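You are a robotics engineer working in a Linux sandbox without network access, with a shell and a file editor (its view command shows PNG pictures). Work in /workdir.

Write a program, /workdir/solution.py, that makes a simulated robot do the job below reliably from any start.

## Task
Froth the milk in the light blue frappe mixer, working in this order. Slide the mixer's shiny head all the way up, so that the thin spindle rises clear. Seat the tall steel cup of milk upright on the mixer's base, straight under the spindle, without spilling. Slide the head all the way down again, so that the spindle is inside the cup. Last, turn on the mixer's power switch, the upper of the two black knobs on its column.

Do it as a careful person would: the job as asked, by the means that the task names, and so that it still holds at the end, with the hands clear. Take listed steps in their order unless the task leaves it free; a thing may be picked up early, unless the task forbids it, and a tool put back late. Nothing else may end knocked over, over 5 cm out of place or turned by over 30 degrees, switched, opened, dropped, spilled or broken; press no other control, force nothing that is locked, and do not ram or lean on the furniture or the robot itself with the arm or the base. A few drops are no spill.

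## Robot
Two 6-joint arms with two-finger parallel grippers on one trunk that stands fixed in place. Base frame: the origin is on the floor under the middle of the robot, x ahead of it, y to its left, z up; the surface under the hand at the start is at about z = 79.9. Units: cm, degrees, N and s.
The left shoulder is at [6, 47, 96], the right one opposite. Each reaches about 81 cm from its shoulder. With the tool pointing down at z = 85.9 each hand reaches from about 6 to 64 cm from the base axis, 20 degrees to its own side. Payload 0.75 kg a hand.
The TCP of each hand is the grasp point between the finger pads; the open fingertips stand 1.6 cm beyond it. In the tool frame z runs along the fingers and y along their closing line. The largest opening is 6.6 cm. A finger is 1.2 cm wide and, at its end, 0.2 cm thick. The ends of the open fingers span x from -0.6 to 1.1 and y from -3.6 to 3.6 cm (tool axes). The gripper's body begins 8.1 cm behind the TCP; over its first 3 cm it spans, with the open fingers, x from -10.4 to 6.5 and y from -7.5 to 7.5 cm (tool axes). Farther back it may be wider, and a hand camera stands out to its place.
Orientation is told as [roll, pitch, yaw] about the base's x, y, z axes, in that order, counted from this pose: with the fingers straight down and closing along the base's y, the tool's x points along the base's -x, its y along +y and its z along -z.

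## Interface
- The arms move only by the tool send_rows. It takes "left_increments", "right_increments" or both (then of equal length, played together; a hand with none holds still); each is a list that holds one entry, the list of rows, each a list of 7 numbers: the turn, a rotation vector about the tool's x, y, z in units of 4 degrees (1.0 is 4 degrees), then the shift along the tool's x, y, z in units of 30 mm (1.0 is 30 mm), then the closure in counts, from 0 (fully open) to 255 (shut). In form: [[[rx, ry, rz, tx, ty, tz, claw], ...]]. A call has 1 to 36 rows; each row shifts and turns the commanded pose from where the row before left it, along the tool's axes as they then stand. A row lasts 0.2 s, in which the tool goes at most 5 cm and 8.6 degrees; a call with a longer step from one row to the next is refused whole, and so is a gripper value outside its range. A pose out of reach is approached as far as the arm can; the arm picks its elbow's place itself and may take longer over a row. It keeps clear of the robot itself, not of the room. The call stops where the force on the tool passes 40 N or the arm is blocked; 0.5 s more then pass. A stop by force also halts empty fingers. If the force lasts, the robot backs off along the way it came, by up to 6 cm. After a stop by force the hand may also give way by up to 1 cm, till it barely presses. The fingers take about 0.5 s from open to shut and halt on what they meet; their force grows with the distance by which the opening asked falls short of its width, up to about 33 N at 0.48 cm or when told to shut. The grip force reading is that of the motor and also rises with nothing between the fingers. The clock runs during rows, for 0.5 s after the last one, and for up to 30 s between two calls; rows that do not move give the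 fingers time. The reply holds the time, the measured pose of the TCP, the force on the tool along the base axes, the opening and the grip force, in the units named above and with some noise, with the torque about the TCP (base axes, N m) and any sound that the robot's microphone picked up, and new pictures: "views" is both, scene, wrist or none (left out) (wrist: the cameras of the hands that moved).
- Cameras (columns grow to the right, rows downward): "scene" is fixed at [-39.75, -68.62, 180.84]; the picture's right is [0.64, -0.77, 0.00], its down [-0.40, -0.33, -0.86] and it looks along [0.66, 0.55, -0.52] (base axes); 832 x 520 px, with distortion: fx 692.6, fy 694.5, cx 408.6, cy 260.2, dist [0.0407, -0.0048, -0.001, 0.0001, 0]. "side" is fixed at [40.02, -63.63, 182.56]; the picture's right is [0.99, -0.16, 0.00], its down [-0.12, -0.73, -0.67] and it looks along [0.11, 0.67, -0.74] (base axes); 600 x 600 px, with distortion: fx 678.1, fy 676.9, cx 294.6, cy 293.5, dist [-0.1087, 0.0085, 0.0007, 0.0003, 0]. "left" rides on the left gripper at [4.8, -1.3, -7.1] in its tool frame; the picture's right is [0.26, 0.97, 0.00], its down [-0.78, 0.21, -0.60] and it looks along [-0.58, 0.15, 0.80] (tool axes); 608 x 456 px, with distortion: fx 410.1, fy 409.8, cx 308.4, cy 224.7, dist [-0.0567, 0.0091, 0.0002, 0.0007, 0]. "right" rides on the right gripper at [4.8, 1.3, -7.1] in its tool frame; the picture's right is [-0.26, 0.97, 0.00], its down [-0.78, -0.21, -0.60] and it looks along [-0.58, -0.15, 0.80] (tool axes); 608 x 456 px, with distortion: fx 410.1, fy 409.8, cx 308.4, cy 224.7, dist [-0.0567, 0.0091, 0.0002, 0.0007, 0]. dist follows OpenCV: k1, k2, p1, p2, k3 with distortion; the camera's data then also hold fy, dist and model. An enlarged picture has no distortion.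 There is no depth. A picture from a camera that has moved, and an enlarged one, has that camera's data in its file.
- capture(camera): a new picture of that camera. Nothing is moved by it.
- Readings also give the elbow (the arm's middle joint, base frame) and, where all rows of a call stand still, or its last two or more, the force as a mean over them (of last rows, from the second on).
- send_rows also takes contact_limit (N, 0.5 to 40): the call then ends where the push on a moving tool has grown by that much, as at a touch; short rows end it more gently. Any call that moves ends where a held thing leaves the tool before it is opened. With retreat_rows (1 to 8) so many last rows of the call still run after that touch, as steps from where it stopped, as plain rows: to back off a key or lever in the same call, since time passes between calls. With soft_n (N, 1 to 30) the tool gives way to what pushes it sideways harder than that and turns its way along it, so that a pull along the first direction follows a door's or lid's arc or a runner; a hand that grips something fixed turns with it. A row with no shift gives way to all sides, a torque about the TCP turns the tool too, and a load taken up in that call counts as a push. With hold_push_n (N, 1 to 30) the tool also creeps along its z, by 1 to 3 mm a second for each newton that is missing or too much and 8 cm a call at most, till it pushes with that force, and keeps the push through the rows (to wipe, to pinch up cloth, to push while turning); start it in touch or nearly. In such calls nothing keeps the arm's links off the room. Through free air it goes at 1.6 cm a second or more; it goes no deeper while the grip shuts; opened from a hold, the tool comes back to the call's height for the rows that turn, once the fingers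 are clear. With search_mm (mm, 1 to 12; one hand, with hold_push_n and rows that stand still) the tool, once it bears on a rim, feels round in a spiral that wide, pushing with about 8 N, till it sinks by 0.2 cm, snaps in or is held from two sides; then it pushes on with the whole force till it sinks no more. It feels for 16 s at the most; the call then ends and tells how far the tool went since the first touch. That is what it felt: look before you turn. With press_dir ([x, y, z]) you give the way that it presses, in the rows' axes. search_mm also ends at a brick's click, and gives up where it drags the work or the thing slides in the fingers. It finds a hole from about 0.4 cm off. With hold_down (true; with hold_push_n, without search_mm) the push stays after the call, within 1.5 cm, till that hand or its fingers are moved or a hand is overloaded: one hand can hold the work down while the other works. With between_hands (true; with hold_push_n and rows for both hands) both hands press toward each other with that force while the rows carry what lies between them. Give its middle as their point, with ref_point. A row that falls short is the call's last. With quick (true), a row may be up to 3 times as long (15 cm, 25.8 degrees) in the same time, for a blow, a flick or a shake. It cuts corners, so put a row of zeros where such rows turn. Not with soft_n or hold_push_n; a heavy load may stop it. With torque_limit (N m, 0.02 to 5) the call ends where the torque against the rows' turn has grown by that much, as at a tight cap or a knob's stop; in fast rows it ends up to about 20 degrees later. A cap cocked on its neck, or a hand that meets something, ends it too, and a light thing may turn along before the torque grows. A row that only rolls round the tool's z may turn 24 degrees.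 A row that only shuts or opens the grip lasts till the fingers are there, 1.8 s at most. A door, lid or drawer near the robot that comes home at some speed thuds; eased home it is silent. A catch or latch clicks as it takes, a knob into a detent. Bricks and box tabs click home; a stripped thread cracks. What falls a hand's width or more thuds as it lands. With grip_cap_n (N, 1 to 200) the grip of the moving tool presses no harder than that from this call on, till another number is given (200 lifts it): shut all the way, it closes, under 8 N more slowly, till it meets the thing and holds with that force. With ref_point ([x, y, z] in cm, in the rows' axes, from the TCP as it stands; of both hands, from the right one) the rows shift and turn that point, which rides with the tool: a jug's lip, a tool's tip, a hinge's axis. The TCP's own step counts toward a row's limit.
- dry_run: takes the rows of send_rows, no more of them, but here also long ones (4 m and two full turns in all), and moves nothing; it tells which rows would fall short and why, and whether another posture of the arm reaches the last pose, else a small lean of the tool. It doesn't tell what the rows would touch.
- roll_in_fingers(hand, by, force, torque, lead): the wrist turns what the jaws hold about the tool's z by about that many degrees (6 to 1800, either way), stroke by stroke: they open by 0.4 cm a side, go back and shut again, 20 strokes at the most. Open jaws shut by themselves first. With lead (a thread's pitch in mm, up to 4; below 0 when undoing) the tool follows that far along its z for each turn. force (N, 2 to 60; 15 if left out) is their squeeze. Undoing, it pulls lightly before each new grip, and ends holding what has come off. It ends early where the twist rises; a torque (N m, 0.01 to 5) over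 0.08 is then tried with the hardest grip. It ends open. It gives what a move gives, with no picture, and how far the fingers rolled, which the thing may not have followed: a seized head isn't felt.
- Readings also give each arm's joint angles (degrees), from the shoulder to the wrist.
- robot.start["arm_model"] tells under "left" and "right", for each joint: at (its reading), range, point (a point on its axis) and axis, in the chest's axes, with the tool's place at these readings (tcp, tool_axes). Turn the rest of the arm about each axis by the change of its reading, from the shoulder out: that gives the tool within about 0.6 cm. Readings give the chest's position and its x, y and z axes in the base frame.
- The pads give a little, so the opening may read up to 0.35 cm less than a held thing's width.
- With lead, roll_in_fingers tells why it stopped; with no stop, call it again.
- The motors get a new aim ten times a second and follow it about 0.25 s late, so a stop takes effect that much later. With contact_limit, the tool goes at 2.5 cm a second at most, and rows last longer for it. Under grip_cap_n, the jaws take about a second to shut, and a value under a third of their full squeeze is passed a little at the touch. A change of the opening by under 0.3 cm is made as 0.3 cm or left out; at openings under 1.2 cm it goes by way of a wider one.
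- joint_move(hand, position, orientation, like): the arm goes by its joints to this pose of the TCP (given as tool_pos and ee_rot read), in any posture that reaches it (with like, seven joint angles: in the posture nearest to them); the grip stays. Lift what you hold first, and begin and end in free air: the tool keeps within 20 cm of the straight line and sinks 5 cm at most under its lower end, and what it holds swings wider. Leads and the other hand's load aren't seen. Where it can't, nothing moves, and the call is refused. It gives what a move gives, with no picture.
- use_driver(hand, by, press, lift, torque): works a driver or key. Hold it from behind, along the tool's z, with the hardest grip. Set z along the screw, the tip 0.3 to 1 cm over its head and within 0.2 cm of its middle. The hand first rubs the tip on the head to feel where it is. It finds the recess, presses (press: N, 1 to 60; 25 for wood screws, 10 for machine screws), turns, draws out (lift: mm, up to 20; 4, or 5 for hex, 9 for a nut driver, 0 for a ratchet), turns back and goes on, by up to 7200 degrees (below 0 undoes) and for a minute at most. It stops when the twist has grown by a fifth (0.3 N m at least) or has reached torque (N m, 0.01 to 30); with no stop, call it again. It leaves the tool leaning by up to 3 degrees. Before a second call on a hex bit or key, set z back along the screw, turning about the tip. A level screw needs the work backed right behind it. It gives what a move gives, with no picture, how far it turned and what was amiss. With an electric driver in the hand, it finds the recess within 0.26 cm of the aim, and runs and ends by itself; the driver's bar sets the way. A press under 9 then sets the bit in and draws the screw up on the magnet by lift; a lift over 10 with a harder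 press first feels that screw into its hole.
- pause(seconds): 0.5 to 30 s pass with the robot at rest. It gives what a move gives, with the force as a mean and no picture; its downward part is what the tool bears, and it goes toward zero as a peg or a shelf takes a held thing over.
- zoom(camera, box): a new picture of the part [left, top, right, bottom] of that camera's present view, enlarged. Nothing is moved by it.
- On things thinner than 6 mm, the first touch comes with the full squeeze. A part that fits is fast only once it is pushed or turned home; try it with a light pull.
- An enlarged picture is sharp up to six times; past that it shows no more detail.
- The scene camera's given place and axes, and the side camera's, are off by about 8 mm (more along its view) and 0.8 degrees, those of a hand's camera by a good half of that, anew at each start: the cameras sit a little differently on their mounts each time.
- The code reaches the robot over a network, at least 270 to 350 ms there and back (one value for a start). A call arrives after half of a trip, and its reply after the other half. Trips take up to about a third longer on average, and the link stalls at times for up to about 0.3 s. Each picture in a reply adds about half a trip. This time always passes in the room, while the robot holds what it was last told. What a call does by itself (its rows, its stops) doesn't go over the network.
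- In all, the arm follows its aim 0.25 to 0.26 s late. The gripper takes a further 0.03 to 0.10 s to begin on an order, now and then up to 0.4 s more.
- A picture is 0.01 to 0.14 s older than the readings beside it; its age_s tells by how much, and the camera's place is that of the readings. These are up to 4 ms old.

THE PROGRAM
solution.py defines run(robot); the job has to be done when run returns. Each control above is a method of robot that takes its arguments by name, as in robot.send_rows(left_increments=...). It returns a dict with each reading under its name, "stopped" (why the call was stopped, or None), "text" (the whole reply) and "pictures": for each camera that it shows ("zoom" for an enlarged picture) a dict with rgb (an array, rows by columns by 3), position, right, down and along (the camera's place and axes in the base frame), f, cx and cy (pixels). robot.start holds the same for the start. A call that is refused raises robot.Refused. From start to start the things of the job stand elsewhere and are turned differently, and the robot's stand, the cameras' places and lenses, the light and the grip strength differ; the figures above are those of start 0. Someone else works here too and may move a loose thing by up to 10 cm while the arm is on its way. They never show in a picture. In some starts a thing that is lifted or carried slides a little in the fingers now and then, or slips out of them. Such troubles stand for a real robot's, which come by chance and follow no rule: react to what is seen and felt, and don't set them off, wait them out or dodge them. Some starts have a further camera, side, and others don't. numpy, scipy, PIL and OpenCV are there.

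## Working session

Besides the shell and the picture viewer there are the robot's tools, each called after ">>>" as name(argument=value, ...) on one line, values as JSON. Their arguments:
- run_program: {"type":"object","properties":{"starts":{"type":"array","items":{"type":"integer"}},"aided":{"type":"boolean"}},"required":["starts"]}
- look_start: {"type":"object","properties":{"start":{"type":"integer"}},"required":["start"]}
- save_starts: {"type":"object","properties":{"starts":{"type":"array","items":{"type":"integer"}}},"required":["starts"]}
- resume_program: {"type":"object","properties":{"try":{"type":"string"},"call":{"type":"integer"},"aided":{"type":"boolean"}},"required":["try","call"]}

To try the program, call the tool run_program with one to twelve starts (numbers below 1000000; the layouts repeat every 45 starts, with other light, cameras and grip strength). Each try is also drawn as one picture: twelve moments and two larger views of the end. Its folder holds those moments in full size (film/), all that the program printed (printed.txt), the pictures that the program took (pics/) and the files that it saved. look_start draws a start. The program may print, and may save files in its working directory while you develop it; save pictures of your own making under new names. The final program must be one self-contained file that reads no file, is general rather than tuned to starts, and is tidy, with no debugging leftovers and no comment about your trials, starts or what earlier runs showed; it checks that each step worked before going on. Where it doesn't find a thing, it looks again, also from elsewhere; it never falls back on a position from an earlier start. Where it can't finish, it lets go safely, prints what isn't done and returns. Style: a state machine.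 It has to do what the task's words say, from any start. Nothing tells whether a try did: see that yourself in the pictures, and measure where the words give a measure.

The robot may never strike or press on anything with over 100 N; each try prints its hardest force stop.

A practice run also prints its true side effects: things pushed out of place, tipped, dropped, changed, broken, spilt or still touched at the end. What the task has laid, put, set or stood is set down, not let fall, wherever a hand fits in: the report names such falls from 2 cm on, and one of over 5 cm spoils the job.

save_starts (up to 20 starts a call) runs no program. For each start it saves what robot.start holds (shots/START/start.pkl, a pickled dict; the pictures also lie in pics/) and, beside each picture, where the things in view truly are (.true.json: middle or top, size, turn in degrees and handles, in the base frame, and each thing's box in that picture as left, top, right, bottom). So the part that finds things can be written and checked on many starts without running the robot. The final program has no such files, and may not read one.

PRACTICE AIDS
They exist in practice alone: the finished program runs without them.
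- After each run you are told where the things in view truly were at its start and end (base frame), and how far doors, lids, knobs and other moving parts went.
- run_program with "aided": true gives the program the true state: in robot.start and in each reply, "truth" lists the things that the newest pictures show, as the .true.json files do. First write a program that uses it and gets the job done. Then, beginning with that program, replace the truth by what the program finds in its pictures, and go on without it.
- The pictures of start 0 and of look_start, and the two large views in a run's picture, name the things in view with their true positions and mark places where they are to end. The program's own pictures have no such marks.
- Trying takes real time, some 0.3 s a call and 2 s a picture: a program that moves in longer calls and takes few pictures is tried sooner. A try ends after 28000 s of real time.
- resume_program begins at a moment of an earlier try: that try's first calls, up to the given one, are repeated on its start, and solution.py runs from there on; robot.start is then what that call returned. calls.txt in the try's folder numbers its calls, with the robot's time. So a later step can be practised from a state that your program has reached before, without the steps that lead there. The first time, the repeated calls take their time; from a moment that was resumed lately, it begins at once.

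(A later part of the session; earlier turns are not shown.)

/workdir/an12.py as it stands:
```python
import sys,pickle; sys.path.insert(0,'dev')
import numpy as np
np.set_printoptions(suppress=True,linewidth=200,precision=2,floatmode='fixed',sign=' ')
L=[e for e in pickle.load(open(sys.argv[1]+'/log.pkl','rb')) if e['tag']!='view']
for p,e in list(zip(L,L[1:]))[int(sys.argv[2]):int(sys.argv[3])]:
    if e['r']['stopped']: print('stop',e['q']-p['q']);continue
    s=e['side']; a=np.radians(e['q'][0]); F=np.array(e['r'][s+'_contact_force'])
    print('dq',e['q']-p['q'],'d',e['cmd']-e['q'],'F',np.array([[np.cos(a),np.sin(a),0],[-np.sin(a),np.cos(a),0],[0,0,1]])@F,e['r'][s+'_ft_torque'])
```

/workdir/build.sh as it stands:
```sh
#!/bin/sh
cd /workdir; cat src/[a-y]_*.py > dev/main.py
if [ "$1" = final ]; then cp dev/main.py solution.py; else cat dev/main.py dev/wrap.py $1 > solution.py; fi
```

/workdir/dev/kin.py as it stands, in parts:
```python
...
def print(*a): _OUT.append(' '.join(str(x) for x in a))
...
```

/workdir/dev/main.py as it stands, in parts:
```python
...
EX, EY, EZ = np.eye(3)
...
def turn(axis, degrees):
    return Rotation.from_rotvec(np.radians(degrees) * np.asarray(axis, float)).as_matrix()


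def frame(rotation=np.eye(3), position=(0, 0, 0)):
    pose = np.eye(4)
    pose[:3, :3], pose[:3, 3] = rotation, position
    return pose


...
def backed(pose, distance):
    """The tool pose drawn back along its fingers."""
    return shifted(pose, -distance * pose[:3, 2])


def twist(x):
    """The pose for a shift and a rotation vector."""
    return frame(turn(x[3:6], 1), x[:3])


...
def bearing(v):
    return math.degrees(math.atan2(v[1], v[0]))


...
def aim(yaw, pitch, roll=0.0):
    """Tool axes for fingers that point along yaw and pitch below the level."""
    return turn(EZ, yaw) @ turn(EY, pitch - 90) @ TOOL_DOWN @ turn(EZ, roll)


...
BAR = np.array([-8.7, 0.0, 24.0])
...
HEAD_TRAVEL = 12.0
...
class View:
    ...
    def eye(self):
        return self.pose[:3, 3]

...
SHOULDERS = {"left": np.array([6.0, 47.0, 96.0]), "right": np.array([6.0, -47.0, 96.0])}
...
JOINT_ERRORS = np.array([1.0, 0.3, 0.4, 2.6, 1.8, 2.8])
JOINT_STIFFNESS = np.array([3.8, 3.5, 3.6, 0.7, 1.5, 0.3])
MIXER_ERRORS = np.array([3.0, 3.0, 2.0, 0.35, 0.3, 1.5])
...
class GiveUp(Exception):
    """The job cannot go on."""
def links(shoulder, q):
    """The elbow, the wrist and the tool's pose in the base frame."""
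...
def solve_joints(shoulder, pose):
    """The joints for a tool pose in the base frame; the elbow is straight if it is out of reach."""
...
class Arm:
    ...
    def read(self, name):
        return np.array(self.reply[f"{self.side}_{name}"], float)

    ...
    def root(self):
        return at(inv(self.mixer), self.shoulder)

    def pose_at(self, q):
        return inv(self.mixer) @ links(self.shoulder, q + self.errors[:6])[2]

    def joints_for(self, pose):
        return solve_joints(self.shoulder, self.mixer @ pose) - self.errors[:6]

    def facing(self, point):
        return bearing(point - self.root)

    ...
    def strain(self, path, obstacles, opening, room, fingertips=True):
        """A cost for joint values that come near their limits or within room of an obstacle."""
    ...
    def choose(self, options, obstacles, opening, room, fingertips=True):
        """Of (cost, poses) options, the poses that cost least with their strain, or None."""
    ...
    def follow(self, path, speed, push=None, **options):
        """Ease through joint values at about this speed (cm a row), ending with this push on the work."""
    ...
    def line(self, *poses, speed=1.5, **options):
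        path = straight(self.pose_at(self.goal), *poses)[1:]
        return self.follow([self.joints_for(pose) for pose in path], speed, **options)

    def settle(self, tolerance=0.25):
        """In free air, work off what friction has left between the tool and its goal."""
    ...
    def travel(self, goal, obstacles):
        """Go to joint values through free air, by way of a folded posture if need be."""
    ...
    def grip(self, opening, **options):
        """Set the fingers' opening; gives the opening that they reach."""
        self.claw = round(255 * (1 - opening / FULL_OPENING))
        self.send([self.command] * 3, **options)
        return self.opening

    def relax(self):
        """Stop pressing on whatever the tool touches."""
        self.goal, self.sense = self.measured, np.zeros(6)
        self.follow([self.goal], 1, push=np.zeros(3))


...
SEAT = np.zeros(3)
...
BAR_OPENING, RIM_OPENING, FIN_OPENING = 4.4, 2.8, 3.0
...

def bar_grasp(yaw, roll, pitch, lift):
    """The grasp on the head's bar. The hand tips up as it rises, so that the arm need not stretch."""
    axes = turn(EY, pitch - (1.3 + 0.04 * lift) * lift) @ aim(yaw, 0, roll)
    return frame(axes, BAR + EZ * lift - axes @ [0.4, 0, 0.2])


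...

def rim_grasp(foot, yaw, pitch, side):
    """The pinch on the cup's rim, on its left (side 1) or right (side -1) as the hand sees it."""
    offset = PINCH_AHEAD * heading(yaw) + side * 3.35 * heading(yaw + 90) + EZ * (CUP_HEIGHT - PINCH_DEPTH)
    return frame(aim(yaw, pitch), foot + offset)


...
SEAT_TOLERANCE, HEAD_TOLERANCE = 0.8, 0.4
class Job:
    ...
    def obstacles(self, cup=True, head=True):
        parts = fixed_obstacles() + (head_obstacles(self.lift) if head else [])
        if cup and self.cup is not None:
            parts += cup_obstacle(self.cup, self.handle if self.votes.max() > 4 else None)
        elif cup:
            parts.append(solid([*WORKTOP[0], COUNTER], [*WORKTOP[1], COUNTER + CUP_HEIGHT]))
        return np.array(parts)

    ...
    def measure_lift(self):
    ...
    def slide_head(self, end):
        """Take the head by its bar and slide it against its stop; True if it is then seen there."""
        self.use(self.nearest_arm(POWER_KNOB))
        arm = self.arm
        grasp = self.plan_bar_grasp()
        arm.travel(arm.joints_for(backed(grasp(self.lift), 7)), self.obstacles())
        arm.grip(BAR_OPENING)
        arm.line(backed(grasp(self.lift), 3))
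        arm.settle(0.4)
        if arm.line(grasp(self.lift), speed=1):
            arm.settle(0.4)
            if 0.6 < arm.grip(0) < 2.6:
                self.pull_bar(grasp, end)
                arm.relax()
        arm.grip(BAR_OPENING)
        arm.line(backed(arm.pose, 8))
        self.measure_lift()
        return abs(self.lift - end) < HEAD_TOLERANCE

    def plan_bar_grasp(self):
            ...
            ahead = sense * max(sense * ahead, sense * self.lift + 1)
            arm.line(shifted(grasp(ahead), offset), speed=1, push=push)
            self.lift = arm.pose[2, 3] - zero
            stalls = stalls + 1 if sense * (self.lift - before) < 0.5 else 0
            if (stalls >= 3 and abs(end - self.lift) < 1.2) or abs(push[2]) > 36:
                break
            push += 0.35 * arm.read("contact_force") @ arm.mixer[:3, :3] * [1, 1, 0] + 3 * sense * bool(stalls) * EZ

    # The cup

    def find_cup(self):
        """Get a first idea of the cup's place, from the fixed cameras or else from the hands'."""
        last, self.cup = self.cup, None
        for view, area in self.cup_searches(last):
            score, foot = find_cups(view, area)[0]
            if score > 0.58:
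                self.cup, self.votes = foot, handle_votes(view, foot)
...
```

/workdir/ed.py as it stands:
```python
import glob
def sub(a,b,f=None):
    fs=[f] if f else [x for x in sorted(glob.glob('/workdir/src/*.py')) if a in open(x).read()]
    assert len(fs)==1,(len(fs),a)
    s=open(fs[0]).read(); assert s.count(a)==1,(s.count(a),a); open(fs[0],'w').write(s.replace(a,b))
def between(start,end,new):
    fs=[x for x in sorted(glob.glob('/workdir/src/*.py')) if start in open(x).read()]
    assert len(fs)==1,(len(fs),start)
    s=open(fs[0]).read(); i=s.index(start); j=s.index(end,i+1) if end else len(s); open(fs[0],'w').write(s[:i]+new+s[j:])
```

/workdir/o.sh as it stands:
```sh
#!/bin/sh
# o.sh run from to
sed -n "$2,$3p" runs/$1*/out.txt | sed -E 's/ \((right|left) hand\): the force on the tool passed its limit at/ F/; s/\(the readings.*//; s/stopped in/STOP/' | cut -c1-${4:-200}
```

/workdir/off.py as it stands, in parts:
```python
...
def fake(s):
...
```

```bash
cd /workdir && python3 - <<'E'
from ed import *
sub('JOINT_STIFFNESS = np.array([3.8, 3.5, 3.6, 0.7, 1.5, 0.3])','JOINT_STIFFNESS = np.array([3.8, 4.0, 14.0, 1.0, 2.0, 0.3])')
between('def bar_grasp','def rim_grasp','''def bar_grasp(yaw, pitch, roll, lift):
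    axes = turn(EY, pitch) @ aim(yaw, 0, roll)
    return frame(axes, BAR + EZ * lift - axes @ [0.4, 0, 0.2])


def levered(arm, q, place):
    """Joints that bring the held bar to a place by tipping the hand.

    The shoulder stays and the elbow gives way to the load, so that their friction helps to bear it.
    """
    pose = arm.pose_at(q)
    wanted = q[1:3] + [0, 0.3 * (place - pose[:3, 3])[2]]

    def joints(angles):
        return arm.joints_for(frame(turn(EY, angles[0]) @ pose[:3, :3] @ turn(EY, angles[1]), place))

    return joints(least_squares(lambda angles: np.r_[joints(angles)[1:3] - wanted, angles / 200], [0, 0]).x)


def bar_options(arm, lift, end):
    """Options for the hand's poses: before the bar, on it, at the end of its way and drawn back."""
    def pitch(height):
        return 29 - 3.7 * height

    for aside, roll in itertools.product((-34, -27, -20, -14, 14, 20, 27, 34), (-90, 90)):
        yaws = [arm.facing(BAR) + aside + np.sign(aside) * 0.6 * height for height in (lift, end)]
        first, last = (bar_grasp(yaw, pitch(height), roll, height) for yaw, height in zip(yaws, (lift, end)))
        yield (np.mean(yaws) / 30) ** 2 + 4 / abs(aside), [backed(first, 7), first, last, backed(last, 7)]


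''')
between('        grasp = self.plan_bar_grasp()','    # The cup','''        poses = arm.choose(bar_options(arm, self.lift, end), self.obstacles(head=False), BAR_OPENING, 4)
        if not poses:
            raise GiveUp("the head's bar is out of reach")
        arm.travel(arm.joints_for(poses[0]), self.obstacles())
        arm.grip(BAR_OPENING)
        arm.line(backed(poses[1], 3))
        arm.settle(0.4)
        if arm.line(poses[1], speed=1):
            arm.settle(0.4)
            if 0.6 < arm.grip(0) < 2.6:
                self.pull_bar(end)
                arm.relax()
        arm.grip(BAR_OPENING)
        arm.line(backed(arm.pose, 7))
        self.measure_lift()
        return abs(self.lift - end) < HEAD_TOLERANCE

    def pull_bar(self, end):
        """Lead the held bar on in short steps till it no longer follows, easing off sideways strain."""
        arm, sense = self.arm, 1 if end > HEAD_TRAVEL / 2 else -1
        lowest = arm.pose[:3, 3] - EZ * self.lift
        push, stalls = 14.0 * sense, 0
        for _ in range(24):
            q, before = arm.measured, self.lift
            step = np.clip(sense * (end - self.lift) + 1, 1, 2) * sense
            arm.goal, arm.sense[1] = q, 0
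            arm.follow([levered(arm, q, lowest + EZ * (self.lift + step))], 1, push=EZ * push)
            self.lift = arm.pose[2, 3] - lowest[2]
            stalls = stalls + 1 if sense * (self.lift - before) < 0.3 else 0
            if stalls >= (1 if sense * (end - self.lift) < 0.7 else 5):
                break
            push = np.clip(push + 6 * (arm.measured - q)[1], -24, 24)
            sideways = arm.read("contact_force") @ arm.mixer[:3, :3] * [1, 1, 0]
            lowest += 0.008 * sideways

''')
E
./build.sh
python3 - <<'E'
import sys; sys.argv=['x']
from off import *
for s in (0,1,6,8,10,13,18,22,27,33):
    j=fake(s); a=j.arm
    for l,e in ((0,12),(12,0)):
        P=a.choose(bar_options(a,l,e),j.obstacles(head=False),BAR_OPENING,4); q=q0=a.joints_for(P[1])
        for k in np.linspace(0,e-l,7)[1:]: q=levered(a,q,P[1][:3,3]+EZ*k)
        z=a.pose_at(q)[:3,2]
        print(s,l,int(bearing(P[1][:,2])),q0.round(),q.round(),a.joints_for(P[2]).round(),int(bearing(z)),int(np.degrees(np.arcsin(-z[2]))))
E
```

```text
0 0 2 [ 44.  24.  75. -54.  40. -22.] [  47.   24.   79. -116.   52.   27.] [  47.   26.   78. -119.   56.   30.] -3 -12
0 12 -5 [  47.   26.   78. -119.   56.   30.] [ 46.  26.  74. -64.  45. -13.] [ 44.  24.  75. -54.  40. -22.] -3 25
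1 0 26 [ 53.  36.  55. -39.  34. -33.] [  56.   36.   58. -120.   38.   21.] [  57.   37.   57. -118.   41.   20.] 19 -14
1 12 17 [  57.   37.   57. -118.   41.   20.] [ 54.  37.  53. -43.  37. -29.] [ 53.  36.  55. -39.  34. -33.] 23 26
6 0 9 [ 56.  35.  56. -53.  50. -20.] [  59.   35.   60. -109.   54.   15.] [  59.   38.   57. -111.   59.   15.] 4 -12
6 12 1 [  59.   38.   57. -111.   59.   15.] [ 58.  38.  53. -60.  55. -16.] [ 56.  35.  56. -53.  50. -20.] 3 25
8 0 29 [ 51.  33.  60. -42.  32. -28.] [  54.   33.   63. -124.   39.   25.] [  55.   35.   61. -119.   41.   21.] 23 -15
8 12 19 [  55.   35.   61. -119.   41.   21.] [ 52.  35.  57. -45.  36. -26.] [ 51.  33.  60. -42.  32. -28.] 26 26
10 0 3 [ 36.  22.  78. -50.  32. -29.] [  40.   22.   81. -122.   46.   34.] [  40.   24.   82. -127.   49.   38.] -4 -11
10 12 -4 [  40.   24.   82. -127.   49.   38.] [ 38.  24.  78. -63.  35. -16.] [ 36.  22.  78. -50.  32. -29.] -2 25
13 0 0 [ 34.  19.  81. -50.  33. -31.] [  38.   19.   84. -121.   47.   33.] [  38.   20.   85. -126.   49.   38.] -8 -11
13 12 -8 [  38.   20.   85. -126.   49.   38.] [ 36.  20.  81. -62.  36. -19.] [ 34.  19.  81. -50.  33. -31.] -5 25
18 0 0 [-23.   5. 102.  62.  30.  16.] [-27.   5. 106. 126.  51. -41.] [-28.   8. 106. 129.  56. -44.] 5 -11
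18 12 7 [-28.   8. 106. 129.  56. -44.] [-26.   8. 102.  74.  37.   3.] [-23.   5. 102.  62.  30.  16.] 6 25
22 0 33 [ 54.  35.  57. -42.  31. -27.] [  56.   35.   60. -126.   37.   25.] [  57.   37.   57. -118.   40.   18.] 27 -15
22 12 23 [  57.   37.   57. -118.   40.   18.] [ 54.  37.  53. -42.  36. -27.] [ 54.  35.  57. -42.  31. -27.] 30 26
27 0 21 [ 48.  37.  55. -48.  41. -23.] [  51.   37.   59. -115.   46.   18.] [  52.   39.   56. -115.   50.   17.] 15 -13
27 12 12 [  52.   39.   56. -115.   50.   17.] [ 50.  39.  53. -54.  46. -19.] [ 48.  37.  55. -48.  41. -23.] 15 25
33 0 0 [-24.   4. 102.  59.  31.  19.] [-28.   4. 106. 125.  51. -39.] [-28.   6. 106. 128.  55. -43.] 6 -11
33 12 7 [-28.   6. 106. 128.  55. -43.] [-27.   6. 102.  72.  37.   6.] [-24.   4. 102.  59.  31.  19.] 6 25
```

>>> run_program(starts=[6], aided=true)

```text
start 6: the program ran to its end; ended at 310 s after 134 calls; force stops 0; side effects: none; picture: runs/016_start6/film.png
truly, at the start (base frame, cm): mixer head middle [62.2, 0.1, 106.5], slid to 12.0 (shut 0.0, open 12.0); tall mixer cup middle [48.0, 18.0, 85.4], turned -95.0 degrees; mixer cup stand top [61.2, 0.1, 82.6], turned -87.0 degrees; power switch of the frappe mixer middle [70.5, -9.0, 105.1], turned to 0.0 degrees (shut 0.0, open 90.0); juicer cover middle [47.3, 55.2, 117.1], turned to 0.0 degrees (shut 0.0, open 95.0); sparkling water key middle [52.6, -43.4, 114.1], slid to -0.0 (shut 0.0, open 0.4); power switch of the orange juicer middle [47.2, 41.5, 131.6], turned to 90.0 degrees (shut 0.0, open 90.0); juicer start key middle [47.4, 52.5, 131.6], slid to -0.0 (shut 0.0, open 0.4); still water key middle [52.2, -33.4, 114.1], slid to -0.0 (shut 0.0, open 0.4); right squeezing drum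 middle [57.6, 48.9, 118.6], turned to -0.0 degrees (shut 0.0, open 360.0); left squeezing drum middle [57.0, 62.9, 118.6], turned to -0.0 degrees (shut 0.0, open 360.0); power switch of the cream whipper middle [55.3, -73.8, 99.6], turned to 90.0 degrees (shut 0.0, open 90.0); peel drawer middle [53.2, 65.8, 88.1], slid to 0.0 (shut 0.0, open 11.0)
truly, at the end (base frame, cm): mixer head middle [62.2, 0.1, 118.5], slid to 0.0 (shut 0.0, open 12.0); tall mixer cup middle [48.6, 18.3, 85.4], turned -99.0 degrees; mixer cup stand top [61.2, 0.1, 82.6], turned -87.0 degrees; power switch of the frappe mixer middle [70.5, -9.0, 105.1], turned to 0.0 degrees (shut 0.0, open 90.0); juicer cover middle [47.3, 55.2, 117.1], turned to 0.0 degrees (shut 0.0, open 95.0); sparkling water key middle [52.6, -43.4, 114.1], slid to -0.0 (shut 0.0, open 0.4); power switch of the orange juicer middle [47.2, 41.5, 131.6], turned to 90.0 degrees (shut 0.0, open 90.0); juicer start key middle [47.4, 52.5, 131.6], slid to -0.0 (shut 0.0, open 0.4); still water key middle [52.2, -33.4, 114.1], slid to -0.0 (shut 0.0, open 0.4); right squeezing drum middle [57.6, 48.9, 118.6], turned to -0.0 degrees (shut 0.0, open 360.0); left squeezing drum middle [57.0, 62.9, 118.6], turned to -0.0 degrees (shut 0.0, open 360.0); power switch of the cream whipper middle [55.3, -73.8, 99.6], turned to 90.0 degrees (shut 0.0, open 90.0); peel drawer middle [53.2, 65.8, 88.1], slid to 0.0 (shut 0.0, open 11.0)
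truly, parts that move: mixer head slides from 0 (shut) to 120 (open) mm: 120 at the start, -0 to 120 on the way, 0 at the end; power switch of the frappe mixer turns from 0 (shut) to 90 (open) degrees: 0 at the start, 0 to 0 on the way, 0 at the end; juicer cover turns from 0 (shut) to 95 (open) degrees: 0 at the start, 0 to 0 on the way, 0 at the end; sparkling water key slides from 0 (shut) to 4 (open) mm: -0 at the start, -0 to -0 on the way, -0 at the end; power switch of the orange juicer turns from 0 (shut) to 90 (open) degrees: 90 at the start, 90 to 90 on the way, 90 at the end; juicer start key slides from 0 (shut) to 4 (open) mm: -0 at the start, -0 to -0 on the way, -0 at the end; still water key slides from 0 (shut) to 4 (open) mm: -0 at the start, -0 to -0 on the way, -0 at the end; right squeezing drum turns from 0 (shut) to 360 (open) degrees: -0 at the start, -0 to -0 on the way, -0 at the end
Could not seat the cup: it kept failing. Not done: seat the cup, lower the head, turn on the power.
[1, 1, 1, 13, 0, 0, 0] stops 0
```

```bash
cd /workdir && ./o.sh 016 15 85 ; python3 an12.py runs/016_start6 8 20
```

```text
28.2 r grip<slide_head [-8.8 0.3 24.3] e [0.1 0. 0.2] F [-12 -17 0] w 1.15 q [53 33 61 -49 42 -21] C[-12.6 16.8 -2.9] t0 h82 H0.0 K0.0
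30.6 r pull_bar<slide_head [-8.8 0.3 24.9] e [-0.1 -0. -1.5] F [10 10 -14] w 1.17 q [55 33 63 -63 44 -11] C[-12.6 16.8 -2.9] t0 h82 H0.6 K0.0
32.8 r pull_bar<slide_head [-8.8 0.3 26.3] e [-0.1 -0. -0.6] F [7 7 -15] w 1.15 q [56 33 64 -74 45 -4] C[-12.6 16.8 -2.9] t0 h82 H2.0 K0.0
35.0 r pull_bar<slide_head [-8.7 0.3 27.9] e [-0.1 -0.1 -0.4] F [-2 -2 -16] w 1.15 q [56 33 65 -83 46 3] C[-12.6 16.8 -2.9] t0 h82 H3.7 K0.0
37.2 r pull_bar<slide_head [-8.8 0.3 29.5] e [-0.1 -0.1 -0.4] F [1 -1 -16] w 1.15 q [57 33 66 -93 48 9] C[-12.6 16.8 -2.9] t0 h82 H5.3 K0.0
39.4 r pull_bar<slide_head [-8.7 0.3 31. ] e [-0.1 -0.1 -0.5] F [-4 -2 -17] w 1.15 q [57 33 66 -101 49 15] C[-12.6 16.8 -2.9] t0 h82 H6.8 K0.0
41.6 r pull_bar<slide_head [-8.7 0.3 32.5] e [-0. -0.1 -0.5] F [0 4 -15] w 1.13 q [56 33 67 -110 49 22] C[-12.6 16.8 -2.9] t0 h82 H8.3 K0.0
43.8 r pull_bar<slide_head [-8.6 0.3 34. ] e [0.1 -0.1 -0.5] F [3 5 -16] w 1.13 q [55 33 69 -120 50 28] C[-12.6 16.8 -2.9] t0 h82 H9.8 K0.0
46.2 r pull_bar<slide_head [-8.5 0.3 35.4] e [0.2 -0.1 -0.6] F [1 4 -18] w 1.1 q [54 33 70 -132 50 35] C[-12.6 16.8 -2.9] t0 h82 H11.2 K0.0
48.6 r pull_bar<slide_head [-8.3 0.3 36.4] e [0.4 -0.2 -1. ] F [1 0 -20] w 1.08 q [52 34 71 -144 51 42] C[-12.6 16.8 -2.9] t0 h82 H12.0 K0.0
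50.6 r pull_bar<slide_head [-8.2 0.3 36.4] e [0.4 -0.2 -0.9] F [5 4 -17] w 1.06 q [50 34 72 -150 51 46] C[-12.6 16.8 -2.9] t0 h82 H12.0 K0.0
52.2 r relax<slide_head [-8.2 0.4 36.4] e [0. 0. -0.] F [-6 -7 -4] w 1.06 q [50 34 72 -150 51 46] C[-12.6 16.8 -2.9] t0 h82 H12.0 K0.0
53.8 r grip<slide_head [-8.1 0.4 36.4] e [0. 0.1 -0.1] F [0 0 -3] w 4.35 q [50 34 72 -150 51 46] C[-12.6 16.8 -2.9] t0 h82 H12.0 K0.0
56.2 r line<slide_head [-13.8 -1.8 33.2] e [0.1 0.3 0. ] F [13 15 -3] w 4.35 q [54 26 91 -151 63 50] C[-12.6 16.8 -2.9] t0 h82 H12.0 K0.0
62.8 r travel<look_at [-24.1 -14.3 30.8] e [0.1 -0.1 0.1] F [-8 -10 -6] w 4.35 q [46 -8 96 -7 51 12] C[-12.6 16.8 -2.9] t0 h82 H12.0 K0.0
65.2 r grip<look_at [-24. -14.3 30.8] e [0.2 -0.1 0.2] F [1 3 2] w 6.55 q [46 -8 96 -6 51 11] C[-12.6 16.8 -2.9] t0 h82 H12.0 K0.0
look 5 r 5 dq [-0. 0. -0.1 -0.8 -2.5 -1.3] off [0.01 -0.08 0.14]
lift 0.56 12.10
== RAISE_HEAD -> FIND_CUP
cups 0.58 [-12.74 16.86 -3.01] 0.55 [5.73 31.15 -3. ] 0.34 [15.71 -2.65 -0.02]
cups 0.62 [-12.67 16.82 -3.07]
handle 81 4.2
== FIND_CUP -> MOVE_CUP
70.8 r travel<look_at [-22.9 7.4 12.4] e [0.1 0.1 -0.1] F [-12 -21 -4] w 6.55 q [58 39 57 -1 59 4] C[-12.6 16.8 -2.9] t0 h82 H12.0 K0.0
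look 6 r 5 dq [-0. 0. -0.1 -0.8 -2.5 -1.3] off [-0. -0. 0.]
cups 0.75 [-12.4 17.16 -2.84]
handle 225 2.8
75.0 r travel<pinch_cup [-13.9 12.4 14.9] e [-0.3 0.2 0.1] F [-11 -17 2] w 6.55 q [60 46 57 -53 27 62] C[-12.6 16.8 -2.9] t0 h82 H12.0 K0.0
76.5 r grip<pinch_cup [-13.9 12.4 14.9] e [-0.2 0.2 0.1] F [-8 -13 4] w 2.76 q [60 46 57 -53 27 62] C[-12.6 16.8 -2.9] t0 h82 H12.0 K0.0
79.3 r line<pinch_cup [-9.7 14.6 10.8] e [0.3 -0.2 -0.1] F [-7 -10 4] w 2.76 q [57 63 32 -40 31 47] C[-12.6 16.8 -2.9] t0 h82 H12.0 K0.0
80.9 r settle<pinch_cup [-9.7 14.6 10.8] e [0.3 -0.2 -0.1] F [16 26 -4] w 2.76 q [57 63 32 -39 31 46] C[-12.6 16.8 -2.9] t0 h82 H12.0 K0.0
82.5 r settle<pinch_cup [-10.1 14.8 10.3] e [-0.1 0. -0.6] F [16 30 -5] w 2.76 q [58 63 33 -40 31 48] C[-12.6 16.8 -2.9] t0 h82 H12.0 K0.0
84.1 r settle<pinch_cup [-10. 14.9 11.7] e [-0.1 0.1 0.8] F [-1 -1 -7] w 2.76 q [58 62 32 -39 32 46] C[-12.6 16.8 -2.9] t0 h82 H12.0 K0.0
85.7 r settle<pinch_cup [-10. 14.7 10.9] e [0. -0.1 -0. ] F [-2 0 4] w 2.76 q [58 62 33 -39 31 47] C[-12.6 16.8 -2.9] t0 h82 H12.0 K0.0
87.9 r line<pinch_cup [-9.8 14.8 9.1] e [0.1 0. 1. ] F [-5 -5 10] w 2.74 q [58 63 34 -44 28 52] C[-12.5 16.9 -2.9] t0 h82 H12.0 K0.0
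89.5 r settle<pinch_cup [-9.8 14.8 9.2] e [0.2 0.1 1.1] F [5 9 10] w 2.74 q [58 63 35 -46 28 55] C[-12.6 17. -2.9] t0 h81 H12.0 K0.0
91.0 r settle<pinch_cup [-9.8 14.8 9.1] e [0.2 0.1 1. ] F [-8 -17 14] w 2.71 q [58 64 34 -45 28 54] C[-12.6 17. -2.9] t0 h81 H12.0 K0.0
92.6 r settle<pinch_cup [-9.8 14.8 9.1] e [0.2 0. 1. ] F [-6 -15 18] w 2.76 q [58 64 34 -45 29 53] C[-12.6 17. -2.9] t0 h81 H12.0 K0.0
94.2 r settle<pinch_cup [-9.8 14.9 9.1] e [0.1 0.1 1. ] F [-7 -18 18] w 2.71 q [58 63 35 -44 28 52] C[-12.6 17. -2.9] t0 h81 H12.0 K0.0
95.8 r grip<release_cup [-10.1 15.1 9.2] e [-0.1 0.3 1.1] F [6 10 17] w 2.02 q [58 63 35 -44 27 53] C[-12.5 16.9 -2.9] t0 h82 H12.0 K0.0
99.3 r line<release_cup [-12.7 12.9 10.8] e [-0.3 -0.1 -0.8] F [14 24 -7] w 2.02 q [59 52 53 -53 26 62] C[-12.7 16.6 -2.9] t0 h80 H12.0 K0.0
101.7 r line<release_cup [-18.5 8.6 13.4] e [-0.3 -0.4 -0.7] F [11 16 -6] w 2.02 q [62 35 79 -76 24 88] C[-12.7 16.6 -2.9] t0 h80 H12.0 K0.0
== MOVE_CUP -> MOVE_CUP
105.0 r travel<look_at [-23. 7.5 10.5] e [-0.3 -0.2 -2.1] F [-11 -16 -1] w 2.02 q [59 41 56 -1 59 4] C[-12.7 16.6 -2.9] t0 h80 H12.0 K0.0
107.0 r grip<look_at [-23. 7.6 10.6] e [-0.3 -0.1 -2. ] F [0 0 0] w 6.55 q [59 41 56 -1 59 4] C[-12.7 16.6 -2.9] t0 h80 H12.0 K0.0
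look 7 r 5 dq [-0. 0. -0.1 -0.8 -2.5 -1.3] off [0. 0. 0.]
cups 0.73 [-12.3 17.07 -2.8 ]
handle 315 0.6
111.4 r travel<pinch_cup [-14. 12.5 12.5] e [-0.4 0.4 -2.3] F [-11 -19 2] w 6.55 q [60 48 56 -52 27 61] C[-12.7 16.6 -2.9] t0 h80 H12.0 K0.0
113.0 r grip<pinch_cup [-13.9 12.5 12.5] e [-0.4 0.5 -2.3] F [-10 -20 2] w 2.76 q [60 48 56 -52 27 61] C[-12.7 16.6 -2.9] t0 h80 H12.0 K0.0
115.7 r line<pinch_cup [-10.1 14.8 9. ] e [-0.2 0.1 -1.9] F [8 18 9] w 2.74 q [58 64 32 -39 31 46] C[-12.7 16.7 -2.9] t0 h80 H12.0 K0.0
117.5 r settle<pinch_cup [-9.9 14.6 10.1] e [-0. -0.1 -0.8] F [12 21 -7] w 2.76 q [58 63 33 -40 31 47] C[-12.6 16.7 -2.9] t0 h80 H12.0 K0.0
119.1 r settle<pinch_cup [-9.8 14.8 11.4] e [0.1 0.1 0.5] F [1 1 -7] w 2.76 q [58 62 32 -39 31 47] C[-12.6 16.7 -2.9] t0 h80 H12.0 K0.0
120.8 r settle<pinch_cup [-9.9 14.7 11.3] e [0. 0. 0.4] F [6 10 -6] w 2.76 q [58 62 33 -40 31 48] C[-12.6 16.7 -2.9] t0 h80 H12.0 K0.0
122.4 r settle<pinch_cup [-10.1 14.6 9.6] e [-0.2 -0.1 -1.3] F [-3 -4 5] w 2.76 q [58 63 34 -39 31 46] C[-12.6 16.7 -2.9] t0 h80 H12.0 K0.0
124.5 r line<pinch_cup [-9.8 14.9 9.1] e [0. 0.2 1. ] F [-2 -1 12] w 2.74 q [58 64 34 -45 28 53] C[-12.5 17. -2.9] t0 h80 H12.0 K0.0
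126.3 r settle<pinch_cup [-9.8 14.8 9.2] e [0.1 0.1 1.1] F [8 14 13] w 2.78 q [58 63 35 -45 28 53] C[-12.5 17. -2.9] t0 h80 H12.0 K0.0
127.9 r settle<pinch_cup [-9.9 14.8 9.1] e [0. 0.1 1. ] F [5 12 16] w 2.76 q [58 63 35 -44 28 53] C[-12.5 17. -2.9] t0 h80 H12.0 K0.0
129.5 r settle<pinch_cup [-9.8 14.7 9.1] e [0.1 0. 1. ] F [-9 -16 15] w 2.78 q [58 64 34 -44 29 53] C[-12.4 17. -2.9] t0 h80 H12.0 K0.0
131.1 r settle<pinch_cup [-9.8 14.9 9.1] e [0. 0.2 1. ] F [7 16 17] w 2.74 q [58 63 35 -44 28 52] C[-12.4 17. -2.9] t0 h80 H12.0 K0.0
132.5 r grip<release_cup [-10. 15. 9.1] e [-0.1 0.3 1. ] F [1 4 17] w 2.07 q [58 63 35 -45 28 53] C[-12.4 16.9 -2.9] t0 h80 H12.0 K0.0
135.8 r line<release_cup [-12.7 12.8 11. ] e [-0.4 -0.1 -0.6] F [14 23 -7] w 2.02 q [59 52 53 -53 26 63] C[-12.5 16.6 -2.9] t0 h79 H12.0 K0.0
138.2 r line<release_cup [-18.4 8.7 13.6] e [-0.3 -0.2 -0.5] F [10 18 -5] w 2.02 q [62 35 78 -76 25 88] C[-12.5 16.6 -2.9] t0 h79 H12.0 K0.0
== MOVE_CUP -> MOVE_CUP
141.6 r travel<look_at [-23. 7.3 10.2] e [-0.4 -0.3 -2.4] F [-14 -20 -3] w 2.02 q [58 41 56 -1 60 4] C[-12.5 16.6 -2.9] t0 h79 H12.0 K0.0
143.8 r grip<look_at [-23. 7.3 10.2] e [-0.4 -0.3 -2.4] F [0 2 0] w 6.58 q [58 41 56 -1 60 4] C[-12.5 16.6 -2.9] t0 h79 H12.0 K0.0
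look 8 r 5 dq [-0. 0. -0.1 -0.8 -2.5 -1.3] off [0. -0. 0.]
cups 0.72 [-12.22 17.02 -2.78]
handle 225 0.9
148.1 r travel<pinch_cup [-14.1 12.2 12. ] e [-0.6 0.1 -2.8] F [-10 -19 3] w 6.58 q [60 48 57 -52 27 62] C[-12.5 16.6 -2.9] t0 h79 H12.0 K0.0
149.7 r grip<pinch_cup [-14. 12.2 12.1] e [-0.5 0.1 -2.7] F [-9 -16 5] w 2.76 q [60 48 57 -52 27 62] C[-12.5 16.6 -2.9] t0 h79 H12.0 K0.0
dq [  1.91   0.61   1.40 -13.68   2.03   9.74] d [ 0.18 -4.12 -1.15 -2.44 -0.30  0.57] F [ 13.77  -2.14 -14.50] [-0.1, 0.44, -0.29]
dq [  1.05   0.09   0.99 -10.81   1.23   7.48] d [ 0.12 -4.20 -0.85 -3.28 -0.26  0.63] F [  9.64  -1.54 -15.10] [0.14, 0.47, -0.09]
dq [ 0.56 -0.05  0.86 -9.62  1.02  6.74] d [ 0.10 -4.15 -0.73 -3.66 -0.12  0.50] F [ -2.86   0.50 -16.50] [0.29, 0.5, 0.41]
dq [ 0.34  0.00  0.94 -9.36  1.28  6.45] d [ 0.04 -4.15 -0.80 -3.42  0.04  0.30] F [ -0.17  -1.19 -16.20] [0.24, 0.55, 0.41]
dq [-0.11 -0.01  0.87 -8.64  0.89  6.00] d [-0.41 -4.14 -0.74 -3.96  0.43  0.48] F [ -3.37   2.20 -17.10] [0.25, 0.54, 0.2]
dq [-0.45 -0.01  1.01 -9.01  0.76  6.08] d [-0.33 -4.13 -0.88 -3.53  0.90  0.27] F [  3.18   1.54 -15.20] [0.12, 0.64, 0.45]
dq [-0.93 -0.07  1.11 -9.86  0.59  6.22] d [-0.22 -4.07 -0.98 -2.99  1.20  0.29] F [  6.09   0.70 -16.30] [0.15, 0.47, 0.14]
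dq [ -1.54   0.11   1.14 -11.40   0.47   7.41] d [-0.11 -4.20 -1.00 -2.35  1.31 -0.28] F [  4.01   1.46 -17.90] [-0.08, 0.62, 0.42]
dq [ -2.13   0.17   1.26 -12.20   0.39   7.23] d [-0.04 -4.39 -1.16 -2.54  1.96  0.42] F [  0.75  -0.30 -19.80] [0.12, 0.36, 0.13]
dq [-1.14  0.21  0.87 -6.12  0.65  3.77] d [-0.00 -4.61 -1.08 -2.31  2.17 -0.04] F [  6.62  -1.40 -17.10] [-0.06, 0.63, 0.3]
dq [-0.08 -0.02 -0.03 -0.20 -0.28  0.15] d [ 0.04 -1.19 -0.24  0.39  0.21 -0.19] F [-9.32 -0.20 -4.30] [0.28, -0.41, -0.04]
dq [ 0.02 -0.00  0.03  0.09 -0.18 -0.23] d [ 0.02 -1.19 -0.27  0.30  0.39  0.04] F [-0.51 -0.17 -2.80] [0.23, -0.25, -0.18]
```

```bash
cd /workdir && python3 - <<'E'
import sys; sys.argv=['x']
from off import *
for s in range(45):
    j=fake(s); out=''
    for a in j.arms:
        out+=' | %s d%.0f'%(a.side[0],norm(a.root[:2]))
        for foot in (SEAT,j.cup):
            q=[a.joints_for(rim_grasp(foot,a.facing(foot)+3,p,1)) for p in (42,36)]
            out+='  %3d %3d (%2d)'%(q[0][2],q[1][2],q[0][1])
    print('%2d'%s,j.cup[:2].round().astype(int),j.handle,out)
E
```

```text
 0 [-21  16] 288  | l d84   11  11 (69)   95  99 (26) | r d70   53  61 (46)   86  90 (31)
 1 [-16  25] 231  | l d70   48  57 (48)  132 135 ( 1) | r d76   11  11 (67)   11  11 (71)
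 2 [-14  25] 33  | l d86   11  11 (70)   94  98 (28) | r d71   49  57 (49)   30  43 (61)
 3 [ 5 15] 120  | l d75   11  23 (68)   55  62 (48) | r d69   55  62 (45)   11  11 (71)
 4 [-14  27] 21  | l d78   11  11 (68)  110 114 (17) | r d72   38  48 (54)   11  11 (72)
 5 [ 8 19] 324  | l d75   11  21 (67)   40  50 (54) | r d71   42  52 (50)   11  11 (71)
 6 [-13  17] 84  | l d72   36  47 (55)  112 116 (16) | r d73   35  46 (56)   11  11 (71)
 7 [-10  26] 351  | l d84   11  11 (69)   90  94 (28) | r d68   61  68 (41)   11  11 (70)
 8 [-11  18] 21  | l d73   28  42 (58)  106 110 (18) | r d75   11  29 (67)   11  11 (71)
 9 [-26  35] 249  | l d83   11  11 (68)  137 141 (-3) | r d72   34  46 (55)   11  11 (70)
10 [-3 28] 342  | l d90   11  11 (70)   63  69 (44) | r d71   48  57 (49)   11  11 (72)
11 [-15  20] 186  | l d80   11  11 (68)  102 107 (20) | r d68   61  68 (40)   38  49 (56)
12 [ 5 25] 177  | l d83   11  11 (70)   50  58 (51) | r d71   47  56 (50)   11  11 (72)
13 [-18  26] 201  | l d92   11  11 (69)   89  94 (28) | r d69   55  62 (44)   68  74 (40)
14 [-9 29] 57  | l d77   11  11 (67)  104 108 (19) | r d72   37  48 (53)   11  11 (71)
15 [-2 16] 117  | l d73   27  42 (59)   84  88 (32) | r d72   39  50 (53)   11  11 (71)
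16 [-7 15] 108  | l d77   11  11 (68)   82  87 (33) | r d72   38  49 (53)   11  11 (71)
17 [-21  14] 54  | l d78   11  11 (68)  108 112 (18) | r d71   45  54 (50)   70  76 (40)
18 [ 3 18] 309  | l d62   85  90 (29)   86  90 (32) | r d102   11  11 (71)   11  11 (74)
19 [-4 23] 72  | l d82   11  11 (68)   71  76 (38) | r d70   49  57 (47)   11  11 (70)
20 [-18   8] 81  | l d90   11  11 (70)   43  52 (55) | r d73   31  44 (58)   88  92 (31)
21 [ 0 15] 195  | l d75   11  26 (67)   69  75 (39) | r d73   33  46 (55)   11  11 (71)
22 [-22  33] 306  | l d70   49  58 (47)  145 149 (-8) | r d75   11  20 (67)   11  11 (72)
23 [-19  25] 0  | l d82   11  11 (68)  110 114 (16) | r d69   55  62 (44)   11  29 (70)
24 [-16  11] 207  | l d73   33  45 (57)  108 112 (19) | r d72   41  51 (53)   63  69 (44)
25 [-20  16] 165  | l d78   11  11 (67)  109 113 (16) | r d71   48  56 (48)   66  72 (41)
26 [-12  24] 336  | l d89   11  11 (69)   83  88 (32) | r d71   42  52 (51)   21  39 (64)
27 [-26  20] 135  | l d80   11  11 (69)  122 126 (10) | r d75   11  32 (68)   11  21 (71)
28 [-12  25] 9  | l d81   11  11 (68)  102 106 (21) | r d69   58  65 (43)   11  11 (70)
29 [-19  15] 87  | l d72   41  51 (52)  122 125 ( 9) | r d71   45  54 (50)   49  57 (51)
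30 [-11  28] 216  | l d85   11  11 (69)   93  97 (26) | r d73   33  45 (56)   11  11 (71)
31 [-23  24] 354  | l d93   11  11 (70)   89  94 (30) | r d73   26  41 (60)   71  76 (40)
32 [-10  34] 291  | l d82   11  11 (69)  104 108 (22) | r d68   62  69 (41)   11  11 (72)
33 [-6 19] 249  | l d61   85  90 (27)  111 115 (15) | r d102   11  11 (70)   11  11 (73)
34 [-20  35] 108  | l d83   11  11 (69)  127 131 ( 6) | r d69   55  63 (45)   11  11 (71)
35 [ 0 23] 153  | l d80   11  11 (68)   69  75 (40) | r d68   61  68 (41)   11  11 (71)
36 [-22  25] 303  | l d69   55  62 (44)  143 147 (-7) | r d75   11  14 (67)   11  11 (71)
37 [ 0 26] 228  | l d83   11  11 (68)   57  64 (46) | r d70   51  59 (46)   11  11 (71)
38 [-10  30] 183  | l d83   11  11 (69)  103 107 (21) | r d72   39  49 (53)   11  11 (71)
39 [-18  13] 18  | l d84   11  11 (69)   86  91 (31) | r d68   59  66 (42)   75  80 (37)
40 [-14  24] 0  | l d72   40  50 (53)  126 130 ( 8) | r d70   51  59 (47)   11  11 (71)
41 [-7 20] 351  | l d90   11  11 (70)   49  57 (52) | r d74   23  40 (62)   11  11 (71)
42 [-5 18] 291  | l d78   11  11 (68)   83  88 (33) | r d73   32  45 (57)   11  11 (71)
43 [-29  28] 117  | l d86   11  11 (69)  124 128 ( 7) | r d68   60  67 (42)   41  50 (55)
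44 [-22   6] 174  | l d86   11  11 (69)   73  79 (38) | r d72   35  47 (55)   88  93 (30)
```

View /workdir/runs/016_start6/film.png

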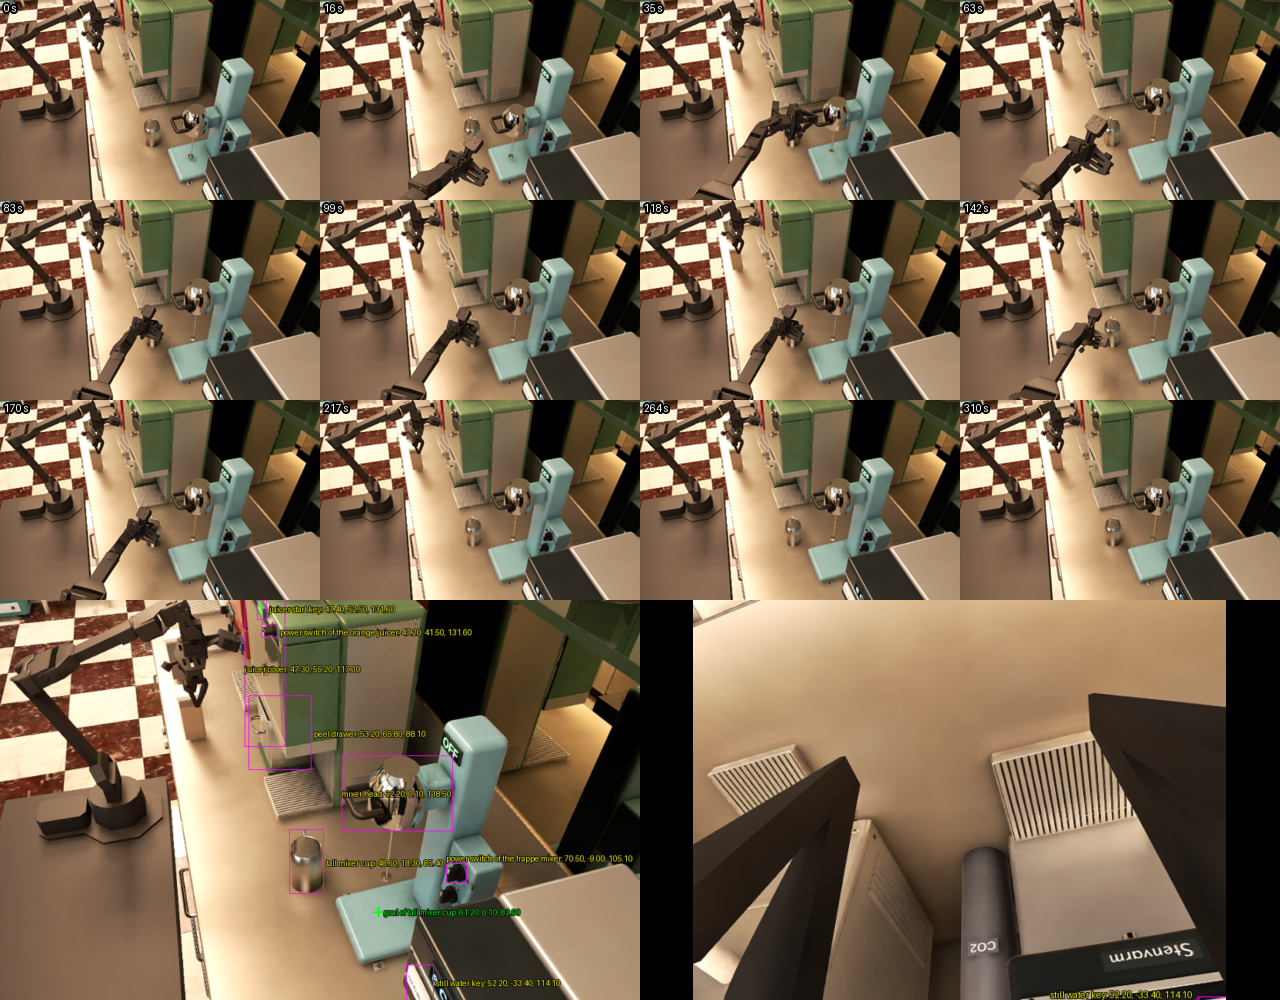

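```bash
cd /workdir && cat > an14.py <<'E'
import sys,pickle; sys.path.insert(0,'dev')
from main import *
np.set_printoptions(suppress=True,linewidth=200,precision=2,floatmode='fixed',sign=' ')
side=sys.argv[2]
L=[e for e in pickle.load(open(sys.argv[1]+'/log.pkl','rb')) if e['tag']!='view' and e['side']==side]
D=[(e,e['q']-p['q']) for p,e in zip(L,L[1:]) if e['tag'].startswith(('travel','line<slide','line<release'))]
sh=SHOULDERS[side]; h=frame(np.eye(3),[30,sh[1],116])
Q=np.array([e['q'] for e,_ in D]); S=np.array([e['sense'] for e,_ in D]); ok=np.array([(abs(d)>1)&(d*e['sense']>0) for e,d in D])
lean=np.sin(np.radians(Q[:,1]+11.25))
def res(x):
    E=np.array([solve_joints(sh,h@twist(x[:6])@inv(h)@links(sh,e['cmd'])[2]) for e,_ in D])-Q
    P=x[6:12]+x[12:18]*S; P[:,1]+=lean*(x[18]+x[19]*S[:,1])
    return np.r_[((E-P)*ok).ravel(),x[:6]*0.05,x[[6,9,11]]]
r=least_squares(res,np.zeros(20),loss='soft_l1',f_scale=0.1)
print(len(D),'off',r.x[:6],'sag',r.x[6:12],'fric',r.x[12:18],r.x[18:]); R=r.fun[:-9].reshape(-1,6); print(R.std(0))
for q,s,rr in list(zip(Q,S,R))[:16]: print(q.round().astype(int),s.astype(int),rr)
st=pickle.load(open('shots/%s/start.pkl'%sys.argv[1].split('start')[1],'rb')); print([st[side+k] for k in ('_tool_pos','_ee_rot','_joint angles')])
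E
python3 an14.py runs/016_start6 right
```

```text
32 off [ 0.03  0.06  0.52 -0.00 -0.75  0.15] sag [-0.00 -0.89 -0.67 -0.02 -0.06 -0.17] fric [ 0.14  0.96  0.40  0.19  0.05  0.15] [-1.02  0.40]
[ 0.18  0.15  0.27  0.29  0.32  0.31]
[ 64   5  91 -29  47  85] [ 1  1 -1 -1 -1  1] [ 0.05 -0.06  0.08 -0.06 -0.08  0.00]
[ 44 -10 110 -25  46  -5] [-1 -1  1  1 -1 -1] [ 0.01  0.01 -0.09 -0.06  0.26 -0.18]
[ 43   4 104 -10  30  15] [-1  1 -1  1 -1  1] [ 0.05 -0.00 -0.16 -0.01  0.07  0.06]
[ 58  21  74 -53  46 -16] [ 1  1 -1 -1  1 -1] [-0.19  0.02  0.06 -0.16 -0.16  0.32]
[ 55  27  67 -51  44 -19] [-1  1 -1  1 -1 -1] [-0.11  0.12 -0.25  0.17 -0.12 -0.24]
[ 53  33  62 -49  42 -21] [-1  0 -1  1 -1 -1] [ 0.01  0.00 -0.67  0.39  0.25 -0.74]
[  54   26   91 -151   63   50] [ 1 -1  1 -1  1  1] [ 0.05 -0.16  0.44 -0.17  0.39  0.30]
[46 -8 96 -7 51 12] [-1  1 -1  1 -1 -1] [ 0.39  0.00 -0.00 -0.29 -0.01  0.50]
[58 39 57 -1 59  4] [ 1  1 -1  1  1 -1] [ 0.20 -0.18  0.14 -0.28  0.47  0.35]
[ 60  46  57 -53  27  62] [ 1  1 -1 -1 -1  1] [-0.18  0.34 -0.00  0.14  0.16 -0.17]
[ 59  52  53 -53  26  62] [ 1 -1  1 -1 -1  1] [ 0.20  0.02 -0.04 -0.50  0.12  0.55]
[ 62  35  79 -76  24  88] [ 1 -1  1 -1  1  1] [ 0.27  0.15 -0.21  0.50  0.00 -0.47]
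[59 41 56 -1 59  4] [-1  1 -1  1  1 -1] [ 0.07  0.36 -0.77  0.20  1.07 -0.08]
[ 60  48  56 -52  27  61] [ 1  1 -1 -1 -1  1] [-0.13 -0.22  0.00  0.24  0.22 -0.03]
[ 59  52  53 -53  26  63] [ 1 -1  1 -1 -1  1] [ 0.17  0.23 -0.43 -0.04  0.27 -0.06]
[ 62  35  78 -76  25  88] [ 1 -1  1 -1  1  1] [ 0.11 -0.03  0.17  0.45  0.00 -0.22]
[[30.0, -46.95, 115.78], [0.1, 0.4, -0.1], [0.1, -19.3, 0.0, 90.9, 0.1, 108.9, 0.1]]
```

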